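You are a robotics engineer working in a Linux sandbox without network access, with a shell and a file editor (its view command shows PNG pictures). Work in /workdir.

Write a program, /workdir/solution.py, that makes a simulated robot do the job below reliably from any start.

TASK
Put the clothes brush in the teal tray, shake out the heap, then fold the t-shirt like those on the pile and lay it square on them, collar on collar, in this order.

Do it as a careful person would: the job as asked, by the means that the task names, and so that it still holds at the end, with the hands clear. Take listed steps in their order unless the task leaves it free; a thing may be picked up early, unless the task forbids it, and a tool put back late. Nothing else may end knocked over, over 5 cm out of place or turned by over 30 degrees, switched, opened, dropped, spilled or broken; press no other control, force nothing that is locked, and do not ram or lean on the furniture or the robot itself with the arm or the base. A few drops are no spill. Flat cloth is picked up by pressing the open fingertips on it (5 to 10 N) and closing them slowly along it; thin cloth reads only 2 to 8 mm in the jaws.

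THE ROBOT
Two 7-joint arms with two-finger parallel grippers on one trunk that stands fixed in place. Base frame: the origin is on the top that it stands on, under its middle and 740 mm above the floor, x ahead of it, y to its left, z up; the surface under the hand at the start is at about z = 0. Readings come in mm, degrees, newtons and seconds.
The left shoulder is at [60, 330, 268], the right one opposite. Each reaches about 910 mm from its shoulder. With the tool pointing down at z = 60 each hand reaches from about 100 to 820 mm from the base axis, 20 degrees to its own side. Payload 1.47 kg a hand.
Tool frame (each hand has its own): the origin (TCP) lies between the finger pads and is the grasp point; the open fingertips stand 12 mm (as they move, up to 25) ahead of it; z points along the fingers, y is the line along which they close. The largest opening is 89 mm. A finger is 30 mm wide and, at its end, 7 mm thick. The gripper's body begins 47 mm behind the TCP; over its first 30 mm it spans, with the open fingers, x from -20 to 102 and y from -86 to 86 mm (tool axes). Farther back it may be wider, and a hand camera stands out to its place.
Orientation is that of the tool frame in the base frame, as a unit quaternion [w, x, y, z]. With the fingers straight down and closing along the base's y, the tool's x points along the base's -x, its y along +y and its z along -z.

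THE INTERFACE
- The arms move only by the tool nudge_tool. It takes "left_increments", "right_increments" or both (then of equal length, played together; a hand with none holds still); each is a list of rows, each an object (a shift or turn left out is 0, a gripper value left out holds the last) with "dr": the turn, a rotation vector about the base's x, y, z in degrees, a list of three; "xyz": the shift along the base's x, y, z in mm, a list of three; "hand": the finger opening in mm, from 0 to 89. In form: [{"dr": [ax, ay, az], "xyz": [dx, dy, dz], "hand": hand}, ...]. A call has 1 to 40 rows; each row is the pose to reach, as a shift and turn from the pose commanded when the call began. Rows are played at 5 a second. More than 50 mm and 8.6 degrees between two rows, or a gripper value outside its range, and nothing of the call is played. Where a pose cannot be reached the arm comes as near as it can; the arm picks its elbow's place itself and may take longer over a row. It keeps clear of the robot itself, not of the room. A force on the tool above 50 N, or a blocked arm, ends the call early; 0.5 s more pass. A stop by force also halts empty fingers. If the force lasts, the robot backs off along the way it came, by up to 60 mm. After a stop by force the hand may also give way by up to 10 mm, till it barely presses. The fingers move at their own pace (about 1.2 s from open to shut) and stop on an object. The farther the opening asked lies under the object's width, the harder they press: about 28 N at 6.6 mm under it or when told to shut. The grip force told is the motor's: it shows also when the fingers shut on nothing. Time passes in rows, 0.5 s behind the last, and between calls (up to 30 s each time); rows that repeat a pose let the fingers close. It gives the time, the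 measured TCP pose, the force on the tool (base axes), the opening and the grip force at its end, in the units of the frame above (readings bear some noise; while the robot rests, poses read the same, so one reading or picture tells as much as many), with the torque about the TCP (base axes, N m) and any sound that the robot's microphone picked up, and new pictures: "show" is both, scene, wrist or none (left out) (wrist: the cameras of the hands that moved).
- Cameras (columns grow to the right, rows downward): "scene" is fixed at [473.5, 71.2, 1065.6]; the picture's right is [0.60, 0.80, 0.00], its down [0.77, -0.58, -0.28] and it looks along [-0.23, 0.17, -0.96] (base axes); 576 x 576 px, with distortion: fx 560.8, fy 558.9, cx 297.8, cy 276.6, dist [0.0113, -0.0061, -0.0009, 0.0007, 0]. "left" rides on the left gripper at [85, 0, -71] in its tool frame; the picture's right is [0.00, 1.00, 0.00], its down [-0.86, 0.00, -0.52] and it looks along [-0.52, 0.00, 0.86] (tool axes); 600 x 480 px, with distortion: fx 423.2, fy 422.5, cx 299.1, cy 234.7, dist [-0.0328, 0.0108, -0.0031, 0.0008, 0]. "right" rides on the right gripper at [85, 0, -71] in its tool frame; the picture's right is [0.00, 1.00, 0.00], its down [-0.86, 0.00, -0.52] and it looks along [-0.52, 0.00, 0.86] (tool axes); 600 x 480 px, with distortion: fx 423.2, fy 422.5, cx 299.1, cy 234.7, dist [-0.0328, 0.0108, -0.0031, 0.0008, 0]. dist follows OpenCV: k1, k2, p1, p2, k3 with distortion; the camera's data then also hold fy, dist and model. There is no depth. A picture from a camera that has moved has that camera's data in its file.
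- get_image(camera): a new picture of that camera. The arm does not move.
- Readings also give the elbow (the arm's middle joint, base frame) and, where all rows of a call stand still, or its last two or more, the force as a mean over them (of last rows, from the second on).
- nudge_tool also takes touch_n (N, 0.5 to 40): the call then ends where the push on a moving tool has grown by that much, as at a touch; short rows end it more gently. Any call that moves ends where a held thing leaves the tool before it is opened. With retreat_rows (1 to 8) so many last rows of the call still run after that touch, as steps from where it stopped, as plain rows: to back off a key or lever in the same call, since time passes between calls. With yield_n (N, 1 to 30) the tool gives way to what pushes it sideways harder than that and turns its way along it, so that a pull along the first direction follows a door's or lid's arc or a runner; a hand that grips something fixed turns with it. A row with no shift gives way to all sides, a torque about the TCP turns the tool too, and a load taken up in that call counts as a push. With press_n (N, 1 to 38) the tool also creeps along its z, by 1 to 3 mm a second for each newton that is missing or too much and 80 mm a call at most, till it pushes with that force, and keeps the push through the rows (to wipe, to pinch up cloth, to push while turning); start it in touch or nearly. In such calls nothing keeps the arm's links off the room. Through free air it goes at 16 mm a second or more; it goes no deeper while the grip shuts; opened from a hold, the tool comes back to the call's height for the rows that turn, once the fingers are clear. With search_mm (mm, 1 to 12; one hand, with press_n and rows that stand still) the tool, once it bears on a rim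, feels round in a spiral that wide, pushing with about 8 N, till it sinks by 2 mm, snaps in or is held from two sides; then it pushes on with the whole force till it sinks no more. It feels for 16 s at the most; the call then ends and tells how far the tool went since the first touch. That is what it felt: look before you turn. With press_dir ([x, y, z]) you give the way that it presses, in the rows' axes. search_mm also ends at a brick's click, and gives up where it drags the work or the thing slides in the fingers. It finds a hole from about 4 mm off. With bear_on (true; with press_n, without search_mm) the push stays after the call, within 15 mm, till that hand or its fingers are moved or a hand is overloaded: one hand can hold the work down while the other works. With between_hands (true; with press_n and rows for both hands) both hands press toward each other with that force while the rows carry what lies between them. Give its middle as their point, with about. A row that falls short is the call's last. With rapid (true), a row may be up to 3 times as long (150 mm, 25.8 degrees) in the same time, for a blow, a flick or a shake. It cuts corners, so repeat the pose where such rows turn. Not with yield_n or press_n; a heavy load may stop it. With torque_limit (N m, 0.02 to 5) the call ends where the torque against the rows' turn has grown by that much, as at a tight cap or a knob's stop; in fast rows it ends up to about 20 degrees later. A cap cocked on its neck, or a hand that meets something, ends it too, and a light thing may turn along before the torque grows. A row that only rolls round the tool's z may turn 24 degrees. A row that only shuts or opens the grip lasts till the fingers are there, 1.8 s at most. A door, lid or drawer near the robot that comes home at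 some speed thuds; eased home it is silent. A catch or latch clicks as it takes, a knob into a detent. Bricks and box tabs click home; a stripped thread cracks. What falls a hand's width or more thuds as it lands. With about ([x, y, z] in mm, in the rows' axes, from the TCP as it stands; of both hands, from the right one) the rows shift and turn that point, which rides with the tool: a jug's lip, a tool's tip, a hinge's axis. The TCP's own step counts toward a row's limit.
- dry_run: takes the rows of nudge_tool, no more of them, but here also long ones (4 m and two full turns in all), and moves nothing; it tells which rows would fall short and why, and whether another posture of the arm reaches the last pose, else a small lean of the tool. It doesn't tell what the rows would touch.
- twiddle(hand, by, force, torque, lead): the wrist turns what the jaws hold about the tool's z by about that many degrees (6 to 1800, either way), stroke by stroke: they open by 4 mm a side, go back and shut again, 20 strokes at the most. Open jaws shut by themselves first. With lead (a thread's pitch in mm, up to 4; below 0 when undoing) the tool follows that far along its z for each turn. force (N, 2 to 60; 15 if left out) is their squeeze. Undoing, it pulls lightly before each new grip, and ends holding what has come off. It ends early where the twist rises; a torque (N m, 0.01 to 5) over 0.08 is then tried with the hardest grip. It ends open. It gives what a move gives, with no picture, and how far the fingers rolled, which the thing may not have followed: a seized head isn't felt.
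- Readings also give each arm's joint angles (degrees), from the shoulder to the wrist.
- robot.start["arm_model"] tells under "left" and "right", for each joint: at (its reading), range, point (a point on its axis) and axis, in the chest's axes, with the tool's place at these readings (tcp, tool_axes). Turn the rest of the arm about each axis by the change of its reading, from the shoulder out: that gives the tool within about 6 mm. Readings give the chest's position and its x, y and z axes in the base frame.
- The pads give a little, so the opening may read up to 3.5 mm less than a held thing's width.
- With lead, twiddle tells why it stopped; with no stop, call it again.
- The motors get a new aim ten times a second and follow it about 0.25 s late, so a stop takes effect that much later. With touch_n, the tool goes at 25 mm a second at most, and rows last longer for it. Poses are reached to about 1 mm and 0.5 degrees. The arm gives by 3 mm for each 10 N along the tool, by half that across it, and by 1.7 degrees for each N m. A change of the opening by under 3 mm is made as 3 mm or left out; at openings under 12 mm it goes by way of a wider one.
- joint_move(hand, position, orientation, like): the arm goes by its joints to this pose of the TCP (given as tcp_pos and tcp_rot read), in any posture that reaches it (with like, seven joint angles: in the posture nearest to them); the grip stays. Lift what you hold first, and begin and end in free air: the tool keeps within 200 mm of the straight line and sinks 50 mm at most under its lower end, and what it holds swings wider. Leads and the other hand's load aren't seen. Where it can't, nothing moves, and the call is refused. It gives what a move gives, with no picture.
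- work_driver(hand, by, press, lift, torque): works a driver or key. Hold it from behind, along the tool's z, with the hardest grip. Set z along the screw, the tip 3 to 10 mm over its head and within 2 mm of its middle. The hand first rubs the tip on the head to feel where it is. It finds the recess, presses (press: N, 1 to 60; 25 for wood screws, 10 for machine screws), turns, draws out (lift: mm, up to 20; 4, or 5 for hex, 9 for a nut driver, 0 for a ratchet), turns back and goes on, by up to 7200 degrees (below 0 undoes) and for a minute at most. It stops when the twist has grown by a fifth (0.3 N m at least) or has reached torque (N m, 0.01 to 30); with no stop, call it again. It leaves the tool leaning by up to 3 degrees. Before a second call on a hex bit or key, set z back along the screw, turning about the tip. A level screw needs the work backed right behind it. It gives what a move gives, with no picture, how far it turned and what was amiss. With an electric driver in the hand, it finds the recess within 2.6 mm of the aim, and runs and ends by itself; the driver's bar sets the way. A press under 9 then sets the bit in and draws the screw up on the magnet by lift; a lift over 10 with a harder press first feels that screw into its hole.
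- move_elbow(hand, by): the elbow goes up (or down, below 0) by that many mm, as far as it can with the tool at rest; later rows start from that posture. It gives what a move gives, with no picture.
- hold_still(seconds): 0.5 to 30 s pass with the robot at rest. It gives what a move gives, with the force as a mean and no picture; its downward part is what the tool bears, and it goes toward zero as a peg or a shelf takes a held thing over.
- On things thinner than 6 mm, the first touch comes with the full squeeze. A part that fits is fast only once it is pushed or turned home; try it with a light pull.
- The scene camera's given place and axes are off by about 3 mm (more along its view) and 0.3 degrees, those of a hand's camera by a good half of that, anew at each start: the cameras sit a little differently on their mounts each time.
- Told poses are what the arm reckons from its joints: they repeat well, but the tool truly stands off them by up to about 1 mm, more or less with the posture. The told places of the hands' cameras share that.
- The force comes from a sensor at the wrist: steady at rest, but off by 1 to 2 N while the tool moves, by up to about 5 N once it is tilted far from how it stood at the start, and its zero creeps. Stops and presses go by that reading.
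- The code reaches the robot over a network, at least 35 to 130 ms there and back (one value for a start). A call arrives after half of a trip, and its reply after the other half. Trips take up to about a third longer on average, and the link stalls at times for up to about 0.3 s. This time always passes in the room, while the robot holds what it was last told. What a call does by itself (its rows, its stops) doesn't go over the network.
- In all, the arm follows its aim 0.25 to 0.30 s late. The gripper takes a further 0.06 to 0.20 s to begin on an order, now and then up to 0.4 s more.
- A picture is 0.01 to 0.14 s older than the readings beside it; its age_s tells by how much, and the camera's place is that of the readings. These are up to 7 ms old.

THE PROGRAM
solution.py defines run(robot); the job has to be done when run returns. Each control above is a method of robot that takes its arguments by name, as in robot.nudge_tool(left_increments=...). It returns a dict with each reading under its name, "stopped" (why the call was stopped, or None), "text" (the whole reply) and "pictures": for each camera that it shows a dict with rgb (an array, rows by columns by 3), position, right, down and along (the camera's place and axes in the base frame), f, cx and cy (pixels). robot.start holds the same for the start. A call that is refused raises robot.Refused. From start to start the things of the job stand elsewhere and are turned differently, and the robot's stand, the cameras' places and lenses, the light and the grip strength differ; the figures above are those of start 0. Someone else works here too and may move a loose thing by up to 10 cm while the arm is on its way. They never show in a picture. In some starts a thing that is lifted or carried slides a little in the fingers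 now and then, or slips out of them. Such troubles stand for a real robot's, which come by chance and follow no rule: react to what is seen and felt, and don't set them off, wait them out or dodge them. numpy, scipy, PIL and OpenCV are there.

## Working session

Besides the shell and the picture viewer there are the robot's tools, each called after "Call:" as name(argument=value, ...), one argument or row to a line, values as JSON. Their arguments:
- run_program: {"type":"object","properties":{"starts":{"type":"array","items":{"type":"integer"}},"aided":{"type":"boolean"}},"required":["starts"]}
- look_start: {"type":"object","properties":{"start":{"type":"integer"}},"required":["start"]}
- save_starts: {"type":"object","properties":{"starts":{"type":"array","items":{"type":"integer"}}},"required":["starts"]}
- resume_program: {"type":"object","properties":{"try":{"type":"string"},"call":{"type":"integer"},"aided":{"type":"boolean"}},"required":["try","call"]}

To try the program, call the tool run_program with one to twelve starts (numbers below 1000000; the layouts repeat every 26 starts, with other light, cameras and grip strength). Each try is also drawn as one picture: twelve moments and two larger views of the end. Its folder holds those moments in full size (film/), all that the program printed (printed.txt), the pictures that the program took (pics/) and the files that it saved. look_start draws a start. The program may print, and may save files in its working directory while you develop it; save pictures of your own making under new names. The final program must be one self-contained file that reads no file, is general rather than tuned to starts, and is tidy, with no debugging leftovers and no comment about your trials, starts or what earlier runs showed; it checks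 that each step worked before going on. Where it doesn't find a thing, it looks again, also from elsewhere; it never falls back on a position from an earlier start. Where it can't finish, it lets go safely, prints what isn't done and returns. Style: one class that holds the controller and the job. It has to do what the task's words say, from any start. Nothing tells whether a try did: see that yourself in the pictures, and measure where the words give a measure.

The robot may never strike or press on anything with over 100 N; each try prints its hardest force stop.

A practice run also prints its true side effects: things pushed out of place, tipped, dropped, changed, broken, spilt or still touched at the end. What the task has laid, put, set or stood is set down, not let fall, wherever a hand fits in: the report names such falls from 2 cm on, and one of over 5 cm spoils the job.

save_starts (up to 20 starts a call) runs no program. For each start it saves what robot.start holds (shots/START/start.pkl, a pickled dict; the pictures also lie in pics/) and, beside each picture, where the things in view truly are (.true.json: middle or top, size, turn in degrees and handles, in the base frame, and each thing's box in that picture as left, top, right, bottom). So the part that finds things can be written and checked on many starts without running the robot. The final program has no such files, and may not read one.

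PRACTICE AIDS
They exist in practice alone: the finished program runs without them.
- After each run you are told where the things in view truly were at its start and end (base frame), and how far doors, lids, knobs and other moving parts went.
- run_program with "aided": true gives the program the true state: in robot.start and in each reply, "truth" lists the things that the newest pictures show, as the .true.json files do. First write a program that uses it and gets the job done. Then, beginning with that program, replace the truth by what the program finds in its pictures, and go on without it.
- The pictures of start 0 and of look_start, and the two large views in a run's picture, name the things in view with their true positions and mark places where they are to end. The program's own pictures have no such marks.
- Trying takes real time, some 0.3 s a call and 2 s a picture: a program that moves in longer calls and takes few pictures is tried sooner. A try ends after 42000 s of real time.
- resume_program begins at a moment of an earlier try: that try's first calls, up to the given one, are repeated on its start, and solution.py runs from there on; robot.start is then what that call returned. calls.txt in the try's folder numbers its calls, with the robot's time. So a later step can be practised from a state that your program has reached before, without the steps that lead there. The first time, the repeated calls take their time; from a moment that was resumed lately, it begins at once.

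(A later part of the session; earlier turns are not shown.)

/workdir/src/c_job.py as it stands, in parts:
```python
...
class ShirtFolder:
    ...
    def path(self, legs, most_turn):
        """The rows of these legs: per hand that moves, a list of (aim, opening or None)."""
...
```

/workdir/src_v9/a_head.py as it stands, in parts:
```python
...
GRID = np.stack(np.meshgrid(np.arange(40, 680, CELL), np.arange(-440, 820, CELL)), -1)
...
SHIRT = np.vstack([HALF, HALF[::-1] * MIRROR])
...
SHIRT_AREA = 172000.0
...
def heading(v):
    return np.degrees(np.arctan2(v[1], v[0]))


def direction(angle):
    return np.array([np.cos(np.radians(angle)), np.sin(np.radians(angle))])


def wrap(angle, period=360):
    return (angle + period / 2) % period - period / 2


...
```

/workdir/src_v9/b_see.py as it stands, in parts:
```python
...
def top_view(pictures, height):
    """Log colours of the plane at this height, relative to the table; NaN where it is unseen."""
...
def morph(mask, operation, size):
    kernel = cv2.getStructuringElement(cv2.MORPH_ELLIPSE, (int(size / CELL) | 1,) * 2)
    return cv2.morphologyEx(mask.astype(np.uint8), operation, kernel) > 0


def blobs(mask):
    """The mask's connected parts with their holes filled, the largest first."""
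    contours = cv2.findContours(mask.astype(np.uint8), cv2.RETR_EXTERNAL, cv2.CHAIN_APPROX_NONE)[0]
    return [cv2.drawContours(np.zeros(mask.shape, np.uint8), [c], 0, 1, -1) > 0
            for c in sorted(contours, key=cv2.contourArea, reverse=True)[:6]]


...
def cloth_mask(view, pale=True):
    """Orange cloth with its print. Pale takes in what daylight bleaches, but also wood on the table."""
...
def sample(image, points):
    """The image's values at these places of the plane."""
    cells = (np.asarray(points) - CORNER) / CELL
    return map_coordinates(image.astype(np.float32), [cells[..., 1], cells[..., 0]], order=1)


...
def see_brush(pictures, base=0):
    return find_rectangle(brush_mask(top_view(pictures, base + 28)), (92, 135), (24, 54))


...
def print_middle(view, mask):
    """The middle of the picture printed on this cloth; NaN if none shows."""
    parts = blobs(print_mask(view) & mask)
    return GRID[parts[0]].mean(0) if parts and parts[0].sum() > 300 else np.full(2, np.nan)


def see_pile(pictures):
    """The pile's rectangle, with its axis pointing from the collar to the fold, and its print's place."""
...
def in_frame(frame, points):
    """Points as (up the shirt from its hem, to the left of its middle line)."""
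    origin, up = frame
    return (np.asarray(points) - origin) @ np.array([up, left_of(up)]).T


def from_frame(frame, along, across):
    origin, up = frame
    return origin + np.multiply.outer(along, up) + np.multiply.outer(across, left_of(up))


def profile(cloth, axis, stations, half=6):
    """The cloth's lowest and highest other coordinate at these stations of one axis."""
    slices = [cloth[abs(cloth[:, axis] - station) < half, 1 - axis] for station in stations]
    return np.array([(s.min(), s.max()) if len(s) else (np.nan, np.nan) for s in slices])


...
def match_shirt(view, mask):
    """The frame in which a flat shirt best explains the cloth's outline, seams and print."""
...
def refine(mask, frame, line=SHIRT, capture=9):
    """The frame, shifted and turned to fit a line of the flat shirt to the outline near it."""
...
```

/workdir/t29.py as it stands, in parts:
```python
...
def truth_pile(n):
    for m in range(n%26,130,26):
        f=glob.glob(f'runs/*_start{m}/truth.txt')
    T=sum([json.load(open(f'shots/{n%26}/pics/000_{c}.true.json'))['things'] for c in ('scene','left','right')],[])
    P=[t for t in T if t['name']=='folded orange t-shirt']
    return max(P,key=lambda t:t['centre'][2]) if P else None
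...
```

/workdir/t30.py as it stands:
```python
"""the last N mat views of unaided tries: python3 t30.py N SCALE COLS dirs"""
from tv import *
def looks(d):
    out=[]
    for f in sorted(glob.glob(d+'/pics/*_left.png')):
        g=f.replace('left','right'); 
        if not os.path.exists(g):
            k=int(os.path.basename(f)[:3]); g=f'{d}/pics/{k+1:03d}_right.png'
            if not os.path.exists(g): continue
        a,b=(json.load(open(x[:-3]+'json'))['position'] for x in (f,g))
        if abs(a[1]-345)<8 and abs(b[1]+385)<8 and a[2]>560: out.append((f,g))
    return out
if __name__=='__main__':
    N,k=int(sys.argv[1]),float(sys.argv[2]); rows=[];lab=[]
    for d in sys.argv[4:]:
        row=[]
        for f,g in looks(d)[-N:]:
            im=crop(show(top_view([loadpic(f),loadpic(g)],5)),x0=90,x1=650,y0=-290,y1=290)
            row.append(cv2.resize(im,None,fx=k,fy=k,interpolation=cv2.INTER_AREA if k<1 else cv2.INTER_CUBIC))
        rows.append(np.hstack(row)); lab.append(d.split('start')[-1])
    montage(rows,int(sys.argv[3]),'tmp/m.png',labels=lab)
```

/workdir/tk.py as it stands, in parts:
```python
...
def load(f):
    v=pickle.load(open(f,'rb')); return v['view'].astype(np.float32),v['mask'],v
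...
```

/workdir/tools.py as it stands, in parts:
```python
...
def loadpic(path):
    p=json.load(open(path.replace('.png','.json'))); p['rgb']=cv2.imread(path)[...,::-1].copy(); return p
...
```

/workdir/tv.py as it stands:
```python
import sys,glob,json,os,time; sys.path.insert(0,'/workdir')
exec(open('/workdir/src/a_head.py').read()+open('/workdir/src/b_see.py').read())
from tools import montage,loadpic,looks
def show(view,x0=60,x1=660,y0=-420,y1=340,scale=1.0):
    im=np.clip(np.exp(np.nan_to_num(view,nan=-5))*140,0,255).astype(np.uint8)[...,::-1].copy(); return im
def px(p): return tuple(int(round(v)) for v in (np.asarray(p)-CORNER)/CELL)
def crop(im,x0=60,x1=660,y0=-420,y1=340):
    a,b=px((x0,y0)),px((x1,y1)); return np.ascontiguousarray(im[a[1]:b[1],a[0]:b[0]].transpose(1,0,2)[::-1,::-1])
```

View /workdir/tmp/a140.png

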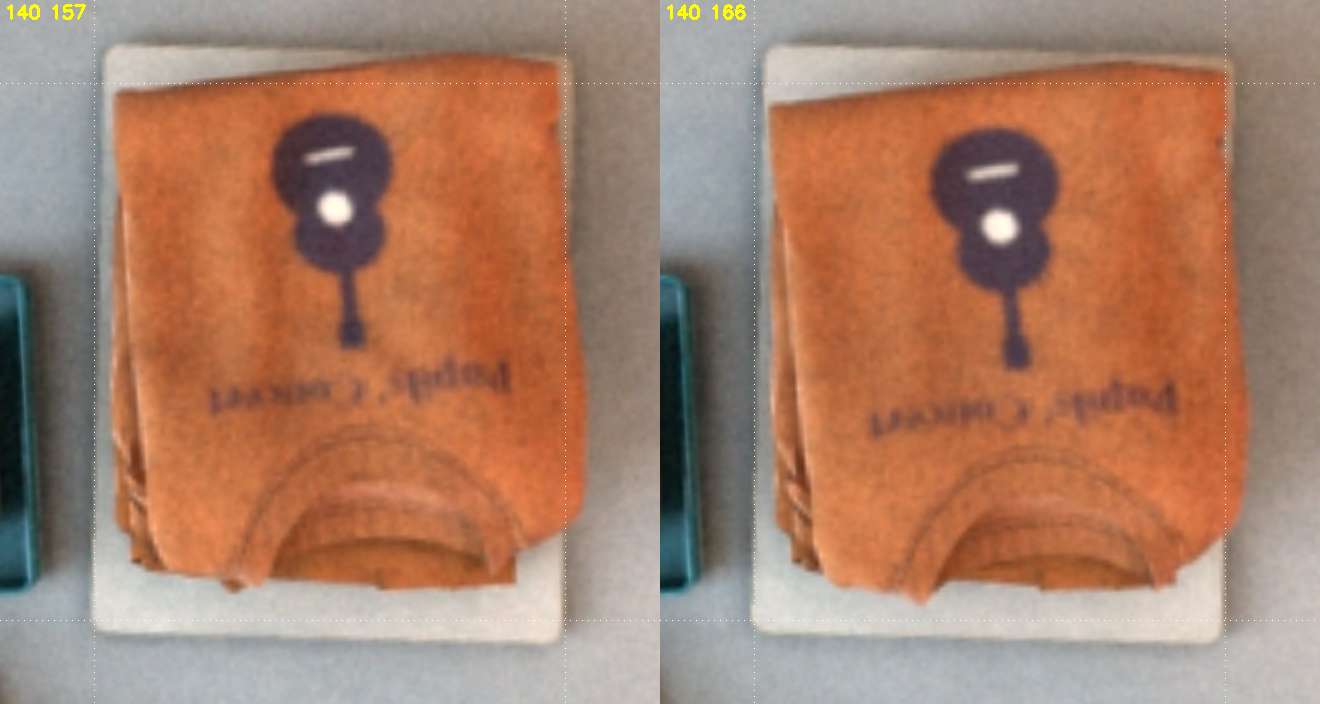

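View /workdir/tmp/b140.png

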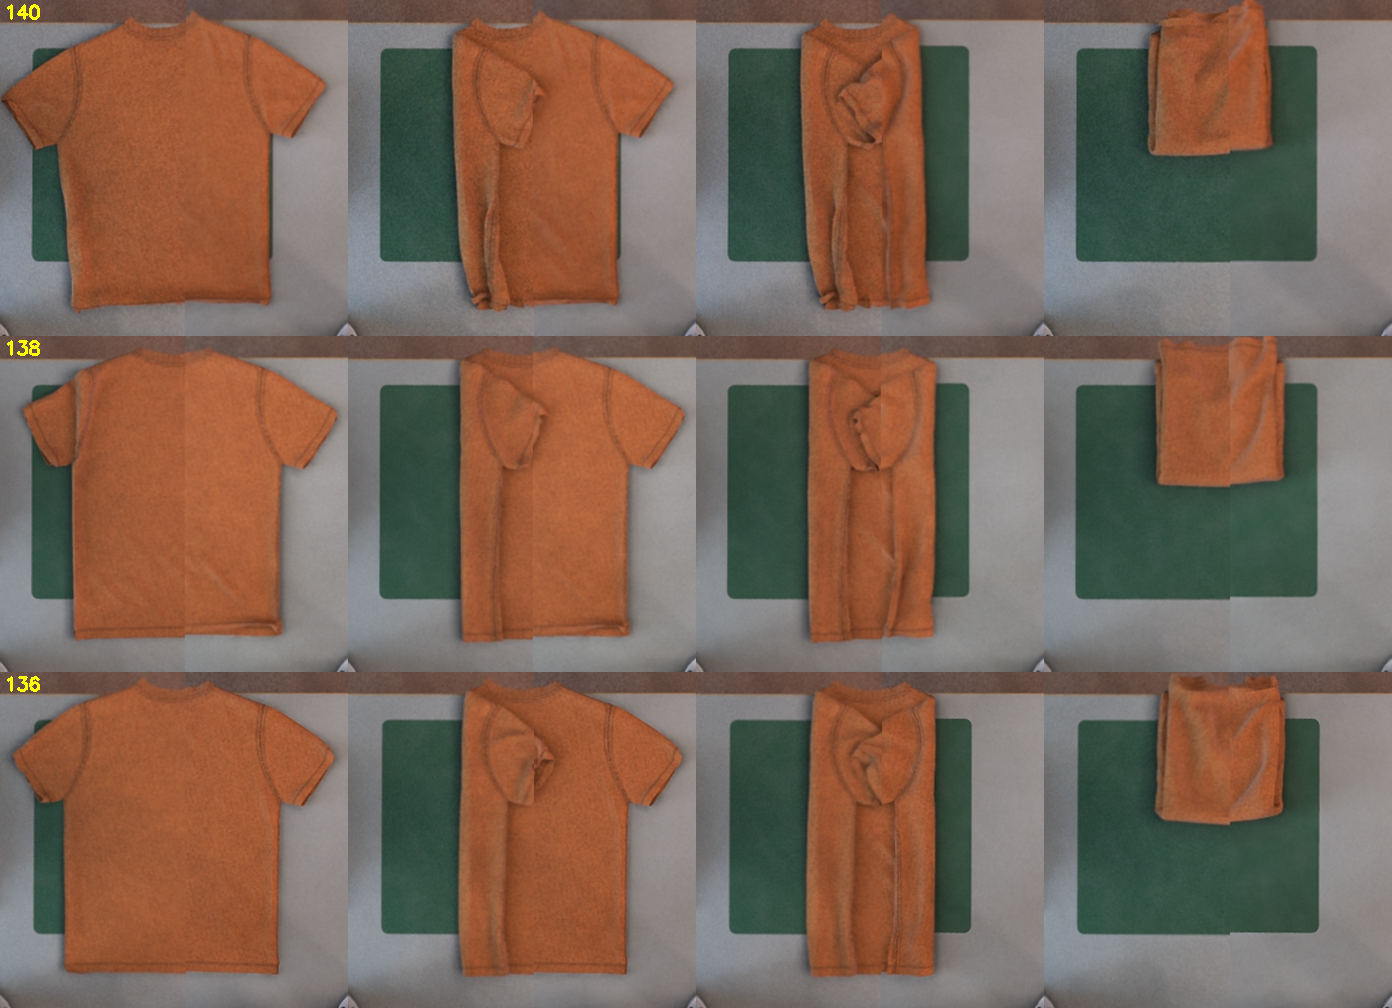

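```bash
cd /workdir; for d in runs/017_start*; do echo $d; tail -1 $d/truth.txt | cut -c1-900; done 2>/dev/null | head -40; python3 - <<'E'
import json,glob
f=sorted(glob.glob('/workdir/shots/10/pics/*scene*.true.json'))
print(f)
print(json.dumps(json.load(open(f[0])))[:2500])
E
sed -n 1,25p t29.py
```

```text
runs/017_start101
133 checked [{'name': 'orange t-shirt', 'centre': [426.0, 449.0, 65.0], 'corners': [[532.0, 547.0, 78.0], [311.0, 553.0, 75.0], [305.0, 372.0, 72.0], [526.0, 347.0, 72.0]], 'top_z': 91.0, 'own_corners': [[341.0, 414.0, 75.0], [314.0, 517.0, 53.0], [396.0, 405.0, 64.0], [398.0, 478.0, 62.0]], 'lies_open': 0.27, 'neck': [309.0, 461.0, 54.0]}, {'name': 'folded orange t-shirt', 'centre': [418.0, 450.0, 40.0], 'size': [215.0, 244.0, 21.0], 'yaw': 90.0, 'tilt': 0, 'foot_top_z': [30.0, 50.0]}]
runs/017_start88
186 stretch [{'name': 'orange t-shirt', 'centre': [400.0, -25.0, 323.0], 'corners': [[389.0, 210.0, 373.0], [370.0, -242.0, 376.0], [423.0, -269.0, 411.0], [432.0, 226.0, 400.0]], 'top_z': 516.0, 'own_corners': [[394.0, -198.0, 73.0], [396.0, 118.0, 66.0], [431.0, 225.0, 412.0], [422.0, -268.0, 423.0]], 'lies_open': 0.11, 'neck': [423.0, -13.0, 511.0]}]
runs/017_start89
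80 pinched [{'name': 'orange t-shirt', 'centre': [260.0, -25.0, 12.0], 'corners': [[250.0, 159.0, 28.0], [171.0, 206.0, 1.0], [207.0, -239.0, 7.0], [347.0, -162.0, 6.0]], 'top_z': 55.0, 'own_corners': [[175.0, 200.0, 2.0], [212.0, 165.0, 30.0], [347.0, -162.0, 6.0], [419.0, -59.0, 12.0]], 'lies_open': 0.34, 'neck': [229.0, -226.0, 2.0]}, {'name': 'folded orange t-shirt', 'centre': [413.0, 455.0, 19.0], 'size': [215.0, 244.0, 21.0], 'yaw': 90.0, 'tilt': 0, 'foot_top_z': [7.0, 31.0]}, {'name': 'folded orange t-shirt', 'centre': [411.0, 459.0, 40.0], 'size': [215.0, 244.0, 21.0], 'yaw': 93.0, 'tilt': 0, 'foot_top_z': [30.0, 50.0]}]
runs/017_start90
183 checked [{'name': 'orange t-shirt', 'centre': [406.0, 444.0, 66.0], 'corners': [[309.0, 573.0, 65.0], [286.0, 357.0, 57.0], [505.0, 332.0, 62.0], [519.0, 530.0, 66.0]], 'top_z': 93.0, 'own_corners': [[299.0, 405.0, 55.0], [297.0, 536.0, 55.0], [359.0, 448.0, 75.0], [374.0, 437.0, 80.0]], 'lies_open': 0.28, 'neck': [295.0, 455.0, 52.0]}, {'name': 'folded orange t-shirt', 'centre': [398.0, 441.0, 40.0], 'size': [215.0, 244.0, 21.0], 'yaw': 85.0, 'tilt': 0, 'foot_top_z': [30.0, 50.0]}]
runs/017_start91
151 checked [{'name': 'orange t-shirt', 'centre': [386.0, 454.0, 66.0], 'corners': [[476.0, 564.0, 64.0], [267.0, 546.0, 63.0], [284.0, 355.0, 69.0], [501.0, 361.0, 69.0]], 'top_z': 91.0, 'own_corners': [[282.0, 374.0, 56.0], [282.0, 513.0, 59.0], [342.0, 416.0, 65.0], [360.0, 477.0, 62.0]], 'lies_open': 0.26, 'neck': [274.0, 447.0, 54.0]}, {'name': 'folded orange t-shirt', 'centre': [371.0, 456.0, 40.0], 'size': [215.0, 244.0, 21.0], 'yaw': 96.0, 'tilt': 0, 'foot_top_z': [30.0, 50.0]}]
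runs/017_start92
172 checked [{'name': 'orange t-shirt', 'centre': [435.0, 454.0, 66.0], 'corners': [[533.0, 551.0, 70.0], [317.0, 552.0, 82.0], [345.0, 352.0, 61.0], [543.0, 366.0, 76.0]], 'top_z': 94.0, 'own_corners': [[340.0, 388.0, 54.0], [333.0, 525.0, 52.0], [400.0, 413.0, 76.0], [415.0, 483.0, 60.0]], 'lies_open': 0.25, 'neck': [323.0, 450.0, 57.0]}, {'name': 'folded orange t-shirt', 'centre': [428.0, 454.0, 40.0], 'size': [215.0, 244.0, 21.0], 'yaw': 90.0, 'tilt': 0, 'foot_top_z': [30.0, 50.0]}]
runs/017_start93
162 checked [{'name': 'orange t-shirt', 'centre': [375.0, 436.0, 64.0], 'corners': [[480.0, 533.0, 69.0], [261.0, 536.0, 62.0], [267.0, 335.0, 71.0], [486.0, 341.0, 62.0]], 'top_z': 89.0, 'own_corners': [[274.0, 356.0, 61.0], [279.0, 512.0, 62.0], [340.0, 397.0, 68.0], [340.0, 463.0, 59.0]], 'lies_open': 0.28, 'neck': [253.0, 433.0, 52.0]}, {'name': 'folded orange t-shirt', 'centre': [364.0, 436.0, 40.0], 'size': [215.0, 244.0, 21.0], 'yaw': 90.0, 'tilt': 0, 'foot_top_z': [30.0, 50.0]}]
runs/017_start95
201 tail [{'name': 'orange t-shirt', 'centre': [386.0, -284.0, 75.0], 'corners': [[317.0, -84.0, 15.0], [311.0, -362.0, 84.0], [425.0, -361.0, 133.0], [508.0, -160.0, 3.0]], 'top_z': 207.0, 'own_corners': [[500.0, -158.0, 10.0], [327.0, -87.0, 5.0], [365.0, -252.0, 46.0], [421.0, -305.0, 156.0]], 'lies_open': 0.23, 'neck': [413.0, -321.0, 120.0]}]
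runs/017_start96
188 stroked [{'name': 'orange t-shirt', 'centre': [404.0, 0.0, 3.0], 'corners': [[535.0, 249.0, 9.0], [156.0, 176.0, 3.0], [147.0, -177.0, 12.0], [524.0, -261.0, 8.0]], 'top_z': 31.0, 'own_corners': [[147.0, -177.0, 12.0], [151.0, 168.0, 10.0], [518.0, 264.0, 13.0], [523.0, -257.0, 15.0]], 'lies_open': 1.0, 'neck': [622.0, 5.0, 0.0]}, {'name': 'folded orange t-shirt', 'centre': [391.0, 442.0, 19.0], 'size': [215.0, 244.0, 21.0], 'yaw': 84.0, 'tilt': 0, 'foot_top_z': [7.0, 31.0]}, {'name': 'folded orange t-shirt', 'centre': [388.0, 442.0, 40.0], 'size': [215.0, 244.0, 21.0], 'yaw': 87.0, 'tilt': 0, 'foot_top_z': [30.0, 50.0]}]
runs/017_start97
153 checked [{'name': 'orange t-shirt', 'centre': [358.0, 451.0, 65.0], 'corners': [[458.0, 553.0, 65.0], [238.0, 547.0, 72.0], [248.0, 356.0, 60.0], [464.0, 354.0, 64.0]], 'top_z': 91.0, 'own_corners': [[252.0, 397.0, 56.0], [267.0, 517.0, 52.0], [322.0, 410.0, 76.0], [337.0, 472.0, 55.0]], 'lies_open': 0.26, 'neck': [246.0, 447.0, 52.0]}, {'name': 'folded orange t-shirt', 'centre': [346.0, 454.0, 40.0], 'size': [215.0, 244.0, 21.0], 'yaw': 91.0, 'tilt': 0, 'foot_top_z': [30.0, 50.0]}]
runs/017_start98
131 checked [{'name': 'orange t-shirt', 'centre': [362.0, 449.0, 63.0], 'corners': [[458.0, 555.0, 58.0], [236.0, 543.0, 74.0], [258.0, 339.0, 57.0], [483.0, 364.0, 69.0]], 'top_z': 85.0, 'own_corners': [[275.0, 347.0, 55.0], [232.0, 518.0, 57.0], [318.0, 407.0, 68.0], [324.0, 487.0, 61.0]], 'lies_open': 0.28, 'neck': [243.0, 432.0, 52.0]}, {'name': 'folded orange t-shirt', 'centre': [352.0, 444.0, 40.0], 'size': [215.0, 244.0, 21.0], 'yaw': 96.0, 'tilt': 0, 'foot_top_z': [30.0, 50.0]}]
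runs/017_start99
143 checked [{'name': 'orange t-shirt', 'centre': [431.0, 453.0, 66.0], 'corners': [[527.0, 557.0, 54.0], [304.0, 540.0, 70.0], [345.0, 334.0, 66.0], [549.0, 374.0, 70.0]], 'top_z': 91.0, 'own_corners': [[351.0, 359.0, 63.0], [317.0, 524.0, 52.0], [393.0, 410.0, 75.0], [389.0, 474.0, 68.0]], 'lies_open': 0.27, 'neck': [323.0, 432.0, 52.0]}, {'name': 'folded orange t-shirt', 'centre': [417.0, 452.0, 40.0], 'size': [215.0, 244.0, 21.0], 'yaw': 96.0, 'tilt': 0, 'foot_top_z': [30.0, 50.0]}]
['/workdir/shots/10/pics/000_scene.true.json']
{"time_s": 0.0, "things": [{"name": "clothes brush", "centre": [463.0, 252.0, 15.0], "size": [34.0, 110.0, 30.0], "yaw": 84.0, "tilt": 0, "foot_top_z": [0.0, 30.0], "box": [222, 350, 268, 408]}, {"name": "teal tray", "top": [355.0, 632.0, 4.0], "size": [68.0, 152.0], "yaw": 89.0}, {"name": "orange t-shirt", "centre": [429.0, -3.0, 38.0], "corners": [[426.0, 124.0, 5.0], [323.0, 26.0, 2.0], [471.0, -85.0, 75.0], [549.0, -3.0, 5.0]], "top_z": 113.0, "own_corners": [[453.0, -59.0, 4.0], [410.0, -17.0, 2.0], [443.0, 117.0, 1.0], [499.0, -8.0, 1.0]], "lies_open": 0.16, "neck": [432.0, 22.0, 68.0], "box": [69, 252, 198, 356]}, {"name": "folded orange t-shirt", "centre": [390.0, 442.0, 40.0], "size": [215.0, 244.0, 21.0], "yaw": 87.0, "tilt": 0, "foot_top_z": [30.0, 50.0], "box": [285, 311, 440, 476]}, {"name": "folded orange t-shirt", "centre": [393.0, 441.0, 19.0], "size": [215.0, 244.0, 21.0], "yaw": 85.0, "tilt": 0, "foot_top_z": [7.0, 31.0], "box": [279, 334, 371, 479]}, {"name": "shirt board", "centre": [392.0, 440.0, 5.0], "size": [240.0, 300.0, 9.0], "yaw": 86.0, "tilt": 0, "foot_top_z": [0.0, 9.0], "box": [257, 292, 460, 507]}, {"name": "teal tray", "centre": [355.0, 632.0, 10.0], "size": [75.0, 160.0, 20.0], "yaw": 89.0, "tilt":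 0, "foot_top_z": [0.0, 20.0], "box": [428, 379, 507, 480]}]}
"""final look of an unaided try in the true pile's frame: python3 t29.py COLS SCALE dirs"""
from tv import *
def truth_pile(n):
    for m in range(n%26,130,26):
        f=glob.glob(f'runs/*_start{m}/truth.txt')
    T=sum([json.load(open(f'shots/{n%26}/pics/000_{c}.true.json'))['things'] for c in ('scene','left','right')],[])
    P=[t for t in T if t['name']=='folded orange t-shirt']
    return max(P,key=lambda t:t['centre'][2]) if P else None
def local(view,fr,k):
    a,b=np.meshgrid(np.arange(160,-160,-1/k),np.arange(150,-150,-1/k),indexing='ij'); P=from_frame(fr,a,b)
    im=np.dstack([sample(np.nan_to_num(view[...,c],nan=-5),P) for c in range(3)]); return np.clip(np.exp(im)*170,0,255).astype(np.uint8)[...,::-1].copy()
ims=[];lab=[];k=float(sys.argv[2])
for d in sys.argv[3:]:
    n=int(d.split('start')[-1]); fs=sorted(glob.glob(d+'/pics/*_left.png')); p=loadpic(fs[-1]); t=truth_pile(n)
    if t: fr=(np.array(t['centre'][:2]),direction(t['yaw']-90))
    else: fr=see_pile([loadpic(fs[1])])['frame']
    v=top_view([p],68); m=blobs(morph(cloth_mask(v),cv2.MORPH_OPEN,8))[0]; c=in_frame(fr,GRID[m])
    ends=profile(c,1,range(-90,91,6),3); sides=profile(c,0,range(-90,101,6),3)
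    e=np.median(ends,0); s=np.median(sides,0)
    out=[e[0]-c[:,0].min(),c[:,0].max()-e[1],s[0]-c[:,1].min(),c[:,1].max()-s[1]]
    pm=blobs(print_mask(v)&m)[0]; q=in_frame(fr,GRID[pm]); u=np.linalg.svd(q-q.mean(0),full_matrices=False)[2][0]
    print(n,'true' if t else 'seen','size %.0fx%.0f'%(e[1]-e[0],s[1]-s[0]),'edges',np.round([e[0]+122,e[1]-122,s[0]+107.5,s[1]-107.5]),'out',np.round(out),'print',q.mean(0).round(),'turn',round(wrap(heading(u),180)),'crease %.1f'%creased(v,m,fr,-5,100,85))
    im=local(v,fr,k)
    for sg in (1,-1): im[int(k*(160+sg*122)),::6]=255; im[::6,int(k*(150+sg*107))]=255
    ims.append(im); lab.append(str(n))
```

```bash
cd /workdir && cat > t40.py <<'E'
"""final turn of the top shirt against what was seen of the packet"""
from tv import *
exec(open('t29.py').read().split("ims=[];")[0])
from t30 import looks
def dark(view,fr,k=0.5):
    a,b=np.meshgrid(np.arange(125,-110,-1/k),np.arange(95,-95,-1/k),indexing='ij'); P=from_frame(fr,a,b)
    r=sample(np.nan_to_num(view[...,0]-view[...,2],nan=0),P); r=r-np.median(r)
    return np.clip(-r,0,0.8).astype(np.float32)
def text_angle(view,fr,pc):
    best=[]
    for ang in np.arange(-12,12.1,0.25):
        f=(pc,direction(heading(fr[1])+ang))
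        a,b=np.meshgrid(np.arange(-125,-65,1.),np.arange(-70,70,1.),indexing='ij')
        r=sample(np.nan_to_num(view[...,0]-view[...,2]),from_frame(f,a,b)); r=np.clip(np.median(r)-r,0.05,0.6).mean(1)
        best.append(((r**2).sum(),ang))
    return max(best)[1]
def slope(v,step): 
    ok=~np.isnan(v); return np.degrees(np.arctan(theilslopes(v[ok],np.arange(len(v))[ok]*step)[0]))
for d in sys.argv[1:]:
    n=int(d.split('start')[-1]); t=truth_pile(n)
    L=sorted(glob.glob(d+'/pics/*_left.png'))
    fs=[f for f in L if -0.25<json.load(open(f[:-3]+'json'))['along'][1]<-0.15 and json.load(open(f[:-3]+'json'))['position'][2]>540] or L[-1:]
    lk=looks(d)
    if n==141: fs=fs[-1:]
    lk=[l for l in lk if os.path.basename(l[0])<os.path.basename(fs[0])]
    nxt=[f for f in L if f>lk[-1][0]]
    pile=next(p for p in (see_pile([loadpic(f)]) for f in nxt) if p)
    fr=(np.array(t['centre'][:2]),direction(t['yaw']-90)) if t else pile['frame']
    v=top_view([loadpic(fs[0])],66); m=blobs(morph(cloth_mask(v),cv2.MORPH_OPEN,8))[0]; c=in_frame(fr,GRID[m])
    ta=text_angle(v,fr,print_middle(v,m)); far=-slope(profile(c,1,range(-90,91,6),3)[:,1],6)
    vp=top_view([loadpic(nxt[0])],50); pa=text_angle(vp,fr,pile['print'])
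    def V(l):
        view=top_view([loadpic(l[0]),loadpic(l[1])],5); return view,blobs(cloth_mask(view)&(GRID[...,1]<pile['middle'][1]-140))[0]
    k=max(i for i in range(len(lk)) if V(lk[i])[1].sum()*4>0.85*SHIRT_AREA) if len(lk)<5 else next(i for i in range(len(lk)-1,-1,-1) if V(lk[i])[1].sum()*4>0.85*SHIRT_AREA)
    v0,m0=V(lk[k]); f0=match_shirt(v0,m0)
    up=refine(m0,f0,SHIRT[(SHIRT[:,0]>260)],20)
    _,ms=V(lk[-2]); cs=in_frame(f0,GRID[ms]); ss=profile(cs,0,range(260,435,6),3)
    _,mp=V(lk[-1]); cp=in_frame(f0,GRID[mp]); sp=profile(cp,0,range(280,435,6),3); fo=-slope(profile(cp,1,range(-80,81,6),3)[:,0],6)
    print(n,'FINAL text %5.1f far %5.1f | pile text %5.1f seen-axis err %5.1f pile yaw %5.1f | frame %5.1f upper %5.1f strip %5.1f packet %5.1f fold %5.1f'%(ta,far,pa,wrap(heading(pile['axis'])-heading(fr[1])),heading(fr[1]),heading(f0[1]),wrap(heading(up[1])-heading(f0[1])),slope(ss.mean(1),6),slope(sp.mean(1),6),fo),flush=True)
E
python3 t40.py runs/028_start* runs/019_start* 2>&1 | tee tmp/turns.txt
```

```text
131 FINAL text   3.8 far   2.6 | pile text   0.0 seen-axis err  -1.0 pile yaw   4.0 | frame   1.3 upper  -0.8 strip  -0.3 packet   0.2 fold   2.5
136 FINAL text   1.2 far   1.1 | pile text  -0.5 seen-axis err  -2.1 pile yaw   8.0 | frame  -0.5 upper   0.3 strip  -0.7 packet  -1.0 fold   0.5
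138 FINAL text  -2.0 far  -1.7 | pile text  -0.5 seen-axis err  -1.1 pile yaw   7.0 | frame  -0.1 upper  -0.3 strip  -0.6 packet   0.1 fold   3.3
140 FINAL text   5.8 far   7.0 | pile text  -0.2 seen-axis err  -0.9 pile yaw  -3.0 | frame   2.3 upper   0.6 strip  -0.8 packet  -1.5 fold   1.5
141 FINAL text   0.5 far   3.0 | pile text  -0.2 seen-axis err  -1.7 pile yaw   3.0 | frame   0.1 upper   0.3 strip  -0.5 packet  -0.1 fold  -0.1
144 FINAL text   7.8 far   1.6 | pile text   1.5 seen-axis err   0.0 pile yaw  -1.6 | frame  -1.6 upper  -0.2 strip  -1.4 packet  -1.3 fold   1.6
145 FINAL text   5.0 far   3.6 | pile text  -0.2 seen-axis err   0.0 pile yaw   0.0 | frame   0.6 upper  -0.7 strip  -0.6 packet  -0.0 fold   2.5
147 FINAL text   5.2 far   3.8 | pile text  -0.5 seen-axis err  -1.0 pile yaw   1.0 | frame  -0.1 upper  -0.1 strip   0.1 packet   0.1 fold   0.9
149 FINAL text   3.0 far   0.3 | pile text  -0.2 seen-axis err  -1.0 pile yaw   1.0 | frame   2.2 upper   0.3 strip  -1.7 packet  -1.2 fold   1.0
151 FINAL text   1.2 far   0.6 | pile text   0.2 seen-axis err  -1.5 pile yaw   6.0 | frame   0.2 upper  -0.3 strip  -0.6 packet  -1.8 fold   1.9
153 FINAL text   1.2 far   1.9 | pile text   0.2 seen-axis err   0.0 pile yaw   0.0 | frame   0.5 upper   0.6 strip  -0.5 packet   1.5 fold   3.0
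155 FINAL text   2.0 far   5.1 | pile text   0.2 seen-axis err   1.0 pile yaw  -1.0 | frame  -0.8 upper   0.7 strip  -0.8 packet  -0.6 fold   2.8
104 FINAL text   2.2 far   1.4 | pile text  -0.5 seen-axis err  -1.0 pile yaw   1.0 | frame  -0.9 upper  -0.9 strip  -0.2 packet  -0.1 fold  -2.4
106 FINAL text   0.2 far   0.8 | pile text   0.5 seen-axis err  -1.0 pile yaw   1.0 | frame  -0.5 upper   0.0 strip  -0.7 packet  -0.6 fold   0.5
107 FINAL text  -1.0 far  -3.4 | pile text   0.0 seen-axis err  -1.4 pile yaw   7.0 | frame   1.1 upper  -0.0 strip  -1.1 packet   0.6 fold   5.6
108 FINAL text  -1.8 far   3.3 | pile text   0.2 seen-axis err  -1.0 pile yaw   4.0 | frame  -0.6 upper  -0.9 strip   0.2 packet   0.6 fold   0.6
109 FINAL text   1.8 far  -0.0 | pile text   0.5 seen-axis err  -1.6 pile yaw   0.0 | frame  -0.0 upper   1.1 strip   0.0 packet  -1.2 fold   4.3
111 FINAL text   1.5 far   2.6 | pile text   0.0 seen-axis err   1.0 pile yaw  -1.0 | frame   0.8 upper   0.2 strip   0.1 packet  -0.2 fold  -0.8
113 FINAL text   3.5 far   2.1 | pile text   0.8 seen-axis err  -1.1 pile yaw   4.0 | frame  -0.4 upper  -0.1 strip   0.4 packet   1.7 fold   4.0
116 FINAL text   0.5 far   1.6 | pile text   0.8 seen-axis err   0.0 pile yaw  -5.0 | frame   1.4 upper   0.5 strip  -1.4 packet   0.1 fold   0.5
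117 FINAL text   2.5 far   0.5 | pile text  -0.8 seen-axis err  -1.2 pile yaw   6.0 | frame  -0.4 upper   0.5 strip  -1.0 packet   0.4 fold   1.9
120 FINAL text   0.8 far   3.0 | pile text  -0.5 seen-axis err  -0.9 pile yaw   8.0 | frame   0.0 upper   0.9 strip  -0.0 packet  -0.9 fold   1.0
122 FINAL text   1.2 far   1.6 | pile text   0.2 seen-axis err  -0.8 pile yaw  -3.0 | frame   0.2 upper   0.3 strip  -0.2 packet  -0.8 fold   0.7
128 FINAL text   1.8 far   2.9 | pile text  -1.0 seen-axis err  -0.8 pile yaw  -3.0 | frame  -0.2 upper  -0.5 strip  -0.7 packet   0.2 fold   1.3
```

```bash
cd /workdir && cat > t41.py <<'E'
from tv import *
from t30 import looks
for d in sys.argv[1:]:
    lk=looks(d); first=os.path.basename(lk[0][0])
    s=[]
    for f in sorted(glob.glob(d+'/pics/*_left.png')):
        if os.path.basename(f)>=first: break
        p=loadpic(f); b=see_brush([p]); 
        s.append('%s z%d%s'%(os.path.basename(f)[:3],p['position'][2],' B(%d,%d)'%tuple(b['middle']) if b else ''))
    print(d[-3:],len(lk),'looks |',' | '.join(s))
E
python3 t41.py runs/028_start*; python3 t30.py 12 0.55 1 runs/028_start13[168] runs/028_start14[04579] runs/028_start15* 2>&1 | tail -1; python3 - <<'E'
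import sys; sys.argv=['x']
exec(open('/workdir/t30.py').read().split("if __name__")[0])
rows=[]
for d in sorted(glob.glob('runs/028_start*')):
    row=[cv2.resize(crop(show(top_view([loadpic(f),loadpic(g)],5)),x0=90,x1=650,y0=-330,y1=310),None,fx=.5,fy=.5,interpolation=cv2.INTER_AREA) for f,g in looks(d)]
    for i in range(0,len(row),12):
        r=row[i:i+12]; r=r+[np.zeros_like(r[0])]*(12-len(r)); im=np.hstack(r); cv2.putText(im,d[-3:],(2,16),0,.6,(0,255,255),2); rows.append(im)
cv2.imwrite('tmp/seq.png',np.vstack(rows))
E
```

```text
131 10 looks | 000 z346 B(446,258) | 004 z544 B(441,252) | 005 z545 | 006 z544 B(441,249) | 008 z245 B(441,248) | 014 z324 | 019 z545 B(386,643)
136 10 looks | 000 z389 B(530,262) | 003 z545 B(530,260) | 005 z544 B(522,263) | 006 z544 B(531,258) | 007 z244 B(530,259) | 014 z325 | 019 z544 B(365,630)
138 9 looks | 000 z373 B(467,279) | 004 z544 B(470,279) | 005 z544 | 006 z545 B(470,276) | 008 z244 B(469,273) | 014 z325 | 019 z545 B(456,642)
140 8 looks | 000 z390 B(458,258) | 003 z544 B(462,254) | 005 z544 B(462,257) | 006 z544 B(463,251) | 007 z244 B(462,249) | 014 z324 | 019 z544 B(357,627)
141 26 looks | 000 z387 | 003 z544 B(462,259) | 005 z544 B(463,262) | 006 z544 B(461,257) | 007 z245 B(462,255) | 014 z324 | 019 z544 B(435,640)
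144 12 looks | 000 z448 B(457,261) | 003 z544 B(459,266) | 005 z544 B(459,268) | 006 z544 B(460,265) | 007 z245 B(463,262) | 014 z325 | 019 z543 B(399,636)
145 10 looks | 000 z389 B(533,260) | 003 z544 B(537,264) | 005 z544 | 006 z544 B(538,262) | 007 z244 B(539,263) | 014 z324 | 019 z545 B(431,625)
147 9 looks | 000 z447 B(449,260) | 003 z545 B(452,266) | 005 z543 B(451,267) | 006 z544 B(452,264) | 007 z245 B(456,259) | 014 z324 | 019 z544 B(489,636)
149 9 looks | 000 z415 B(477,268) | 003 z544 B(477,268) | 005 z544 B(477,270) | 006 z545 B(478,266) | 007 z245 B(479,264) | 014 z323 | 019 z544 B(430,645)
151 11 looks | 000 z339 B(470,278) | 003 z545 B(470,279) | 005 z543 B(470,284) | 006 z545 B(471,276) | 007 z244 B(474,272) | 014 z544 B(398,274) | 015 z544 B(398,266) | 016 z244 B(401,261) | 023 z544 B(396,273) | 024 z545 B(396,267) | 025 z244 B(399,262) | 032 z324 | 037 z544 B(415,639) | 038 z554 B(416,640) | 040 z544 B(416,637) | 041 z552 B(416,638)
153 10 looks | 000 z402 B(495,260) | 003 z544 B(499,262) | 005 z544 | 006 z545 B(499,260) | 007 z244 B(500,259) | 014 z325 | 019 z544 B(362,636)
155 8 looks | 000 z392 | 003 z545 B(459,265) | 005 z544 | 006 z544 B(459,262) | 007 z244 B(461,259) | 014 z324 | 019 z544 B(406,632)
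```

View /workdir/tmp/seq.png

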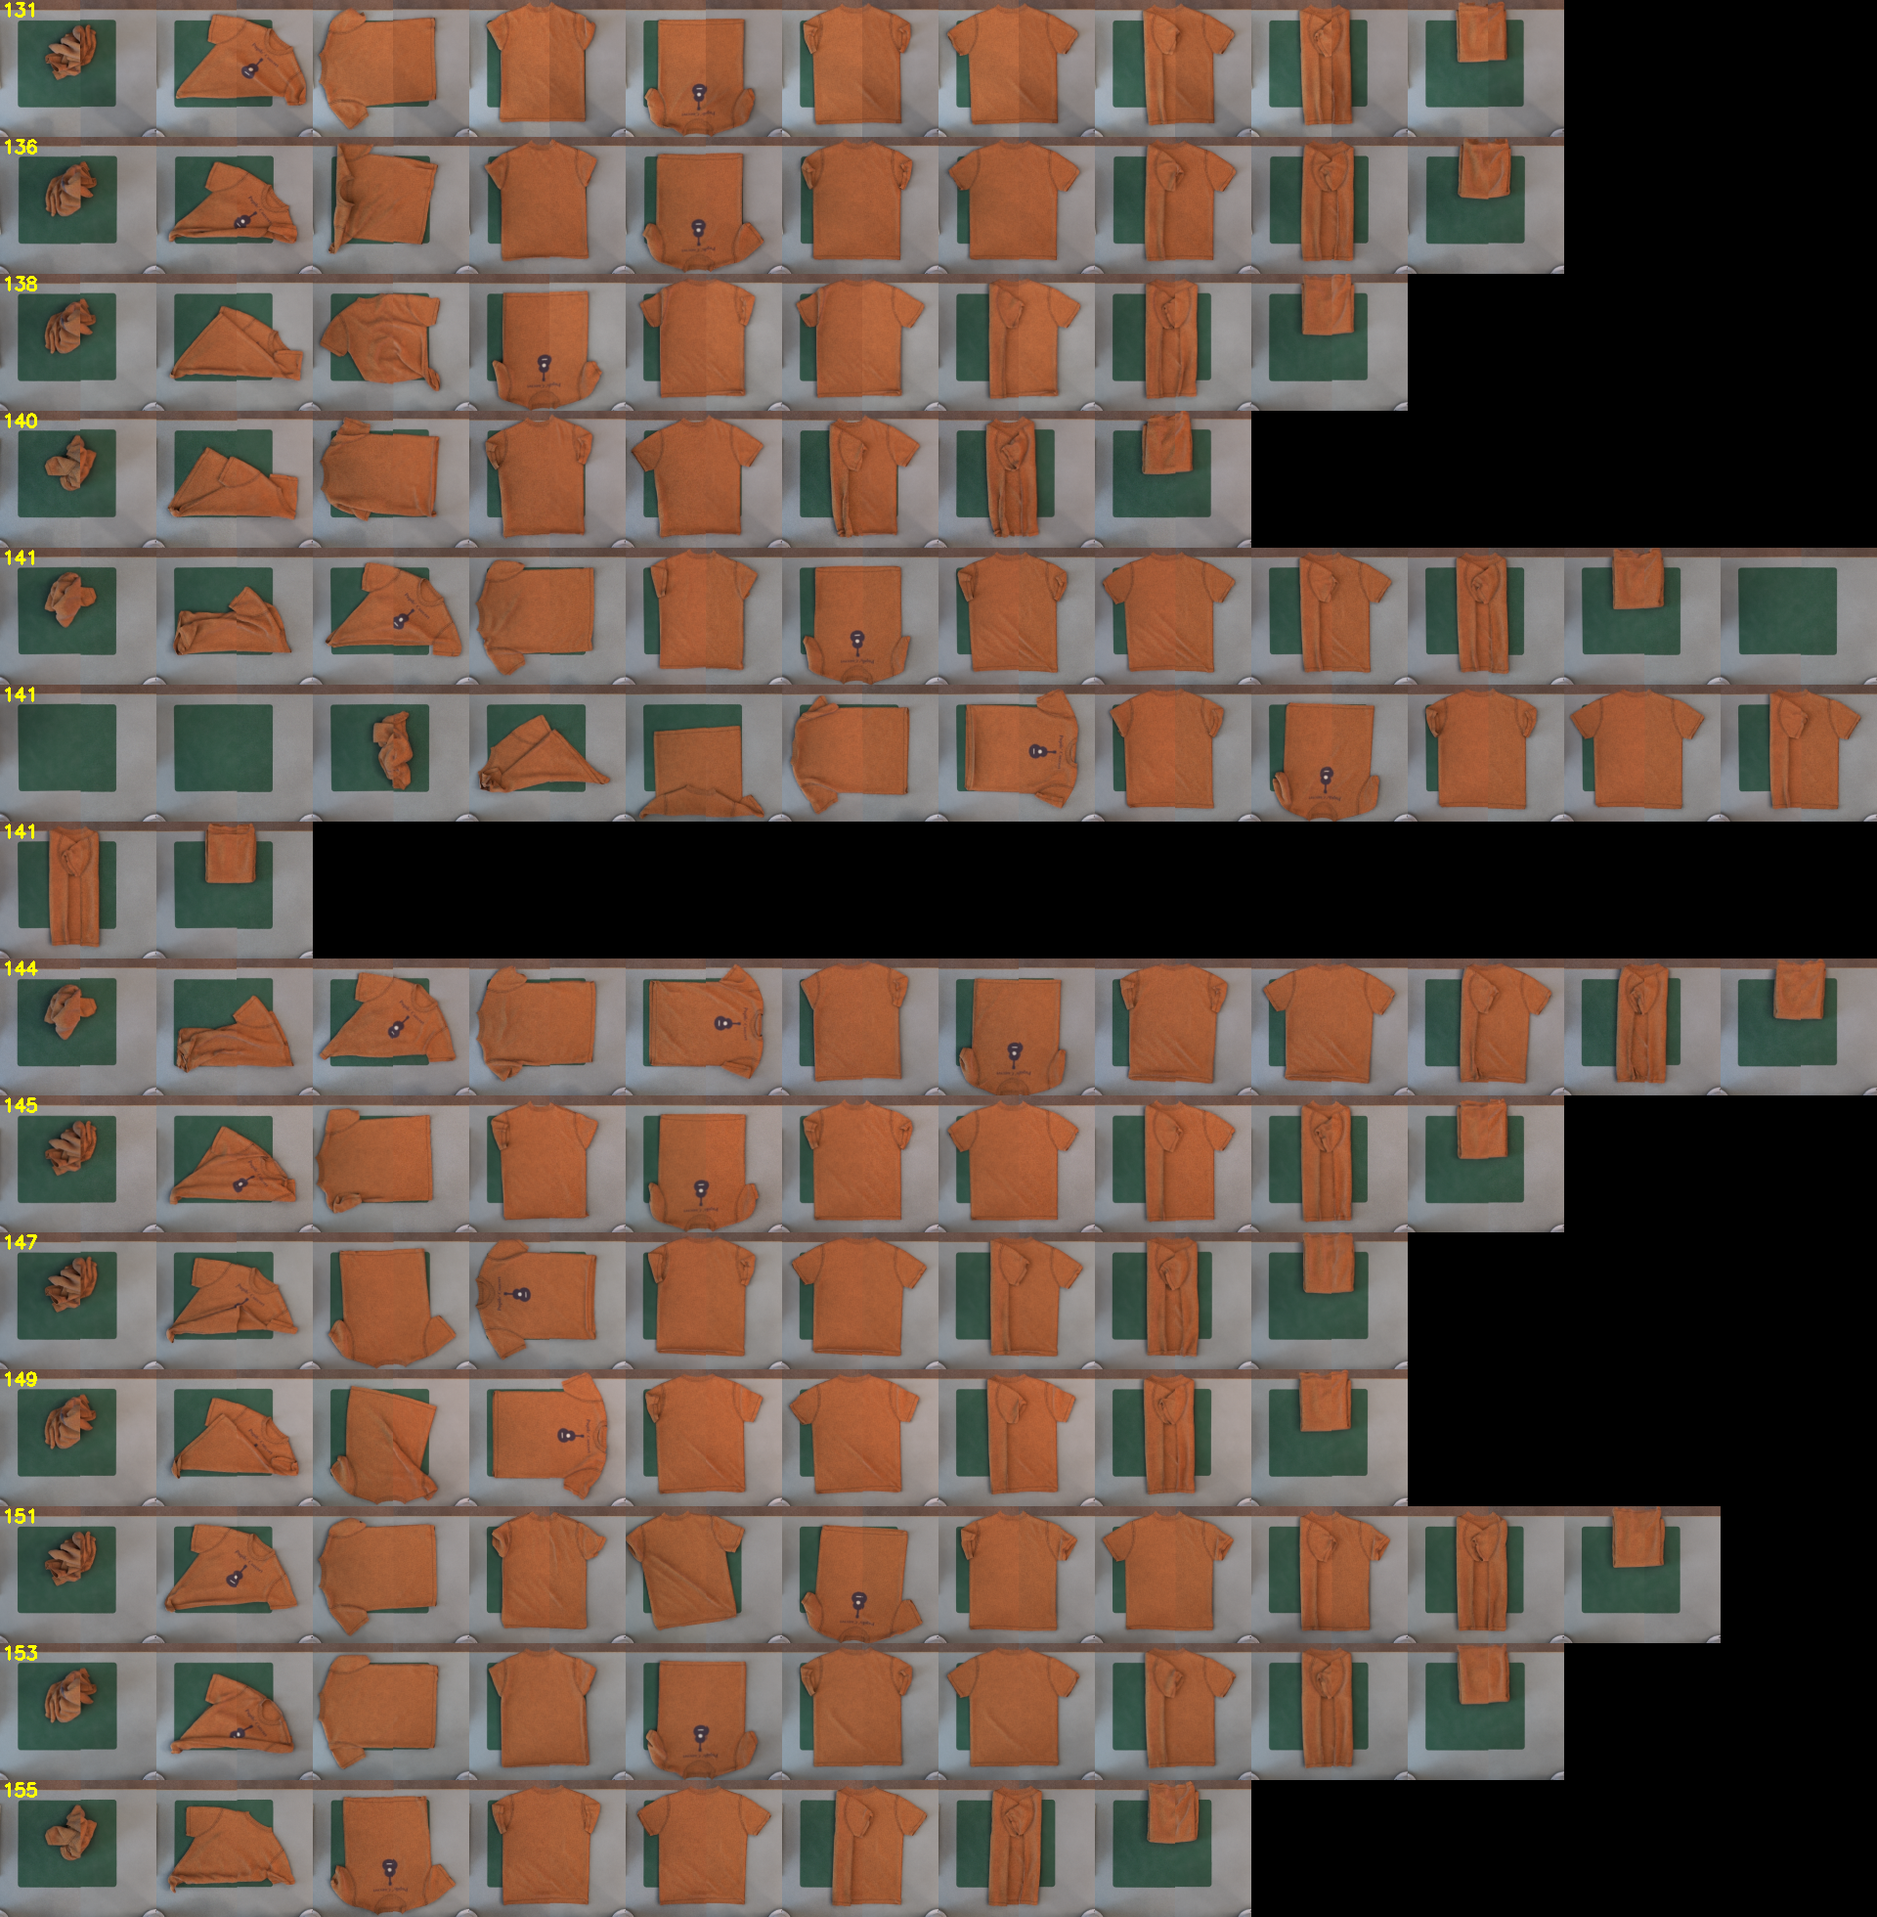

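```bash
cd /workdir && sed -n 1,30p runs/028_start151/calls.txt | tr '\n' ';'; echo; python3 - <<'E'
import cv2,glob,json,numpy as np,os
d='runs/028_start151/pics/'
fs=[f for f in sorted(glob.glob(d+'*_left.png')) if 7<=int(os.path.basename(f)[:3])<=37]
ims=[]
for f in fs:
    im=cv2.resize(cv2.imread(f),None,fx=.6,fy=.6); cv2.putText(im,os.path.basename(f)[:3],(4,20),0,.7,(0,255,255),2); ims.append(im)
ims+= [np.zeros_like(ims[0])]*(-len(ims)%5)
cv2.imwrite('tmp/b151.png',np.vstack([np.hstack(ims[i:i+5]) for i in range(0,len(ims),5)]))
print(fs)
E
```

```text
1 2.5 s nudge_tool;2 4.9 s nudge_tool;3 7.2 s nudge_tool;4 8.9 s nudge_tool;5 11.1 s nudge_tool;6 13.4 s nudge_tool;7 14.7 s nudge_tool;8 16.5 s nudge_tool;9 18.1 s nudge_tool;10 19.6 s nudge_tool;11 22.1 s nudge_tool;12 24.2 s nudge_tool;13 26.5 s nudge_tool;14 27.9 s nudge_tool;15 29.7 s nudge_tool;16 31.3 s nudge_tool;17 32.6 s nudge_tool;18 35.0 s nudge_tool;19 36.9 s nudge_tool;20 39.3 s nudge_tool;21 40.5 s nudge_tool;22 42.4 s nudge_tool;23 44.0 s nudge_tool;24 45.2 s nudge_tool;25 47.2 s nudge_tool;26 49.1 s nudge_tool;27 50.9 s nudge_tool;28 52.5 s nudge_tool;29 54.7 s nudge_tool;30 56.3 s nudge_tool;
['runs/028_start151/pics/007_left.png', 'runs/028_start151/pics/014_left.png', 'runs/028_start151/pics/015_left.png', 'runs/028_start151/pics/016_left.png', 'runs/028_start151/pics/023_left.png', 'runs/028_start151/pics/024_left.png', 'runs/028_start151/pics/025_left.png', 'runs/028_start151/pics/032_left.png', 'runs/028_start151/pics/037_left.png']
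```

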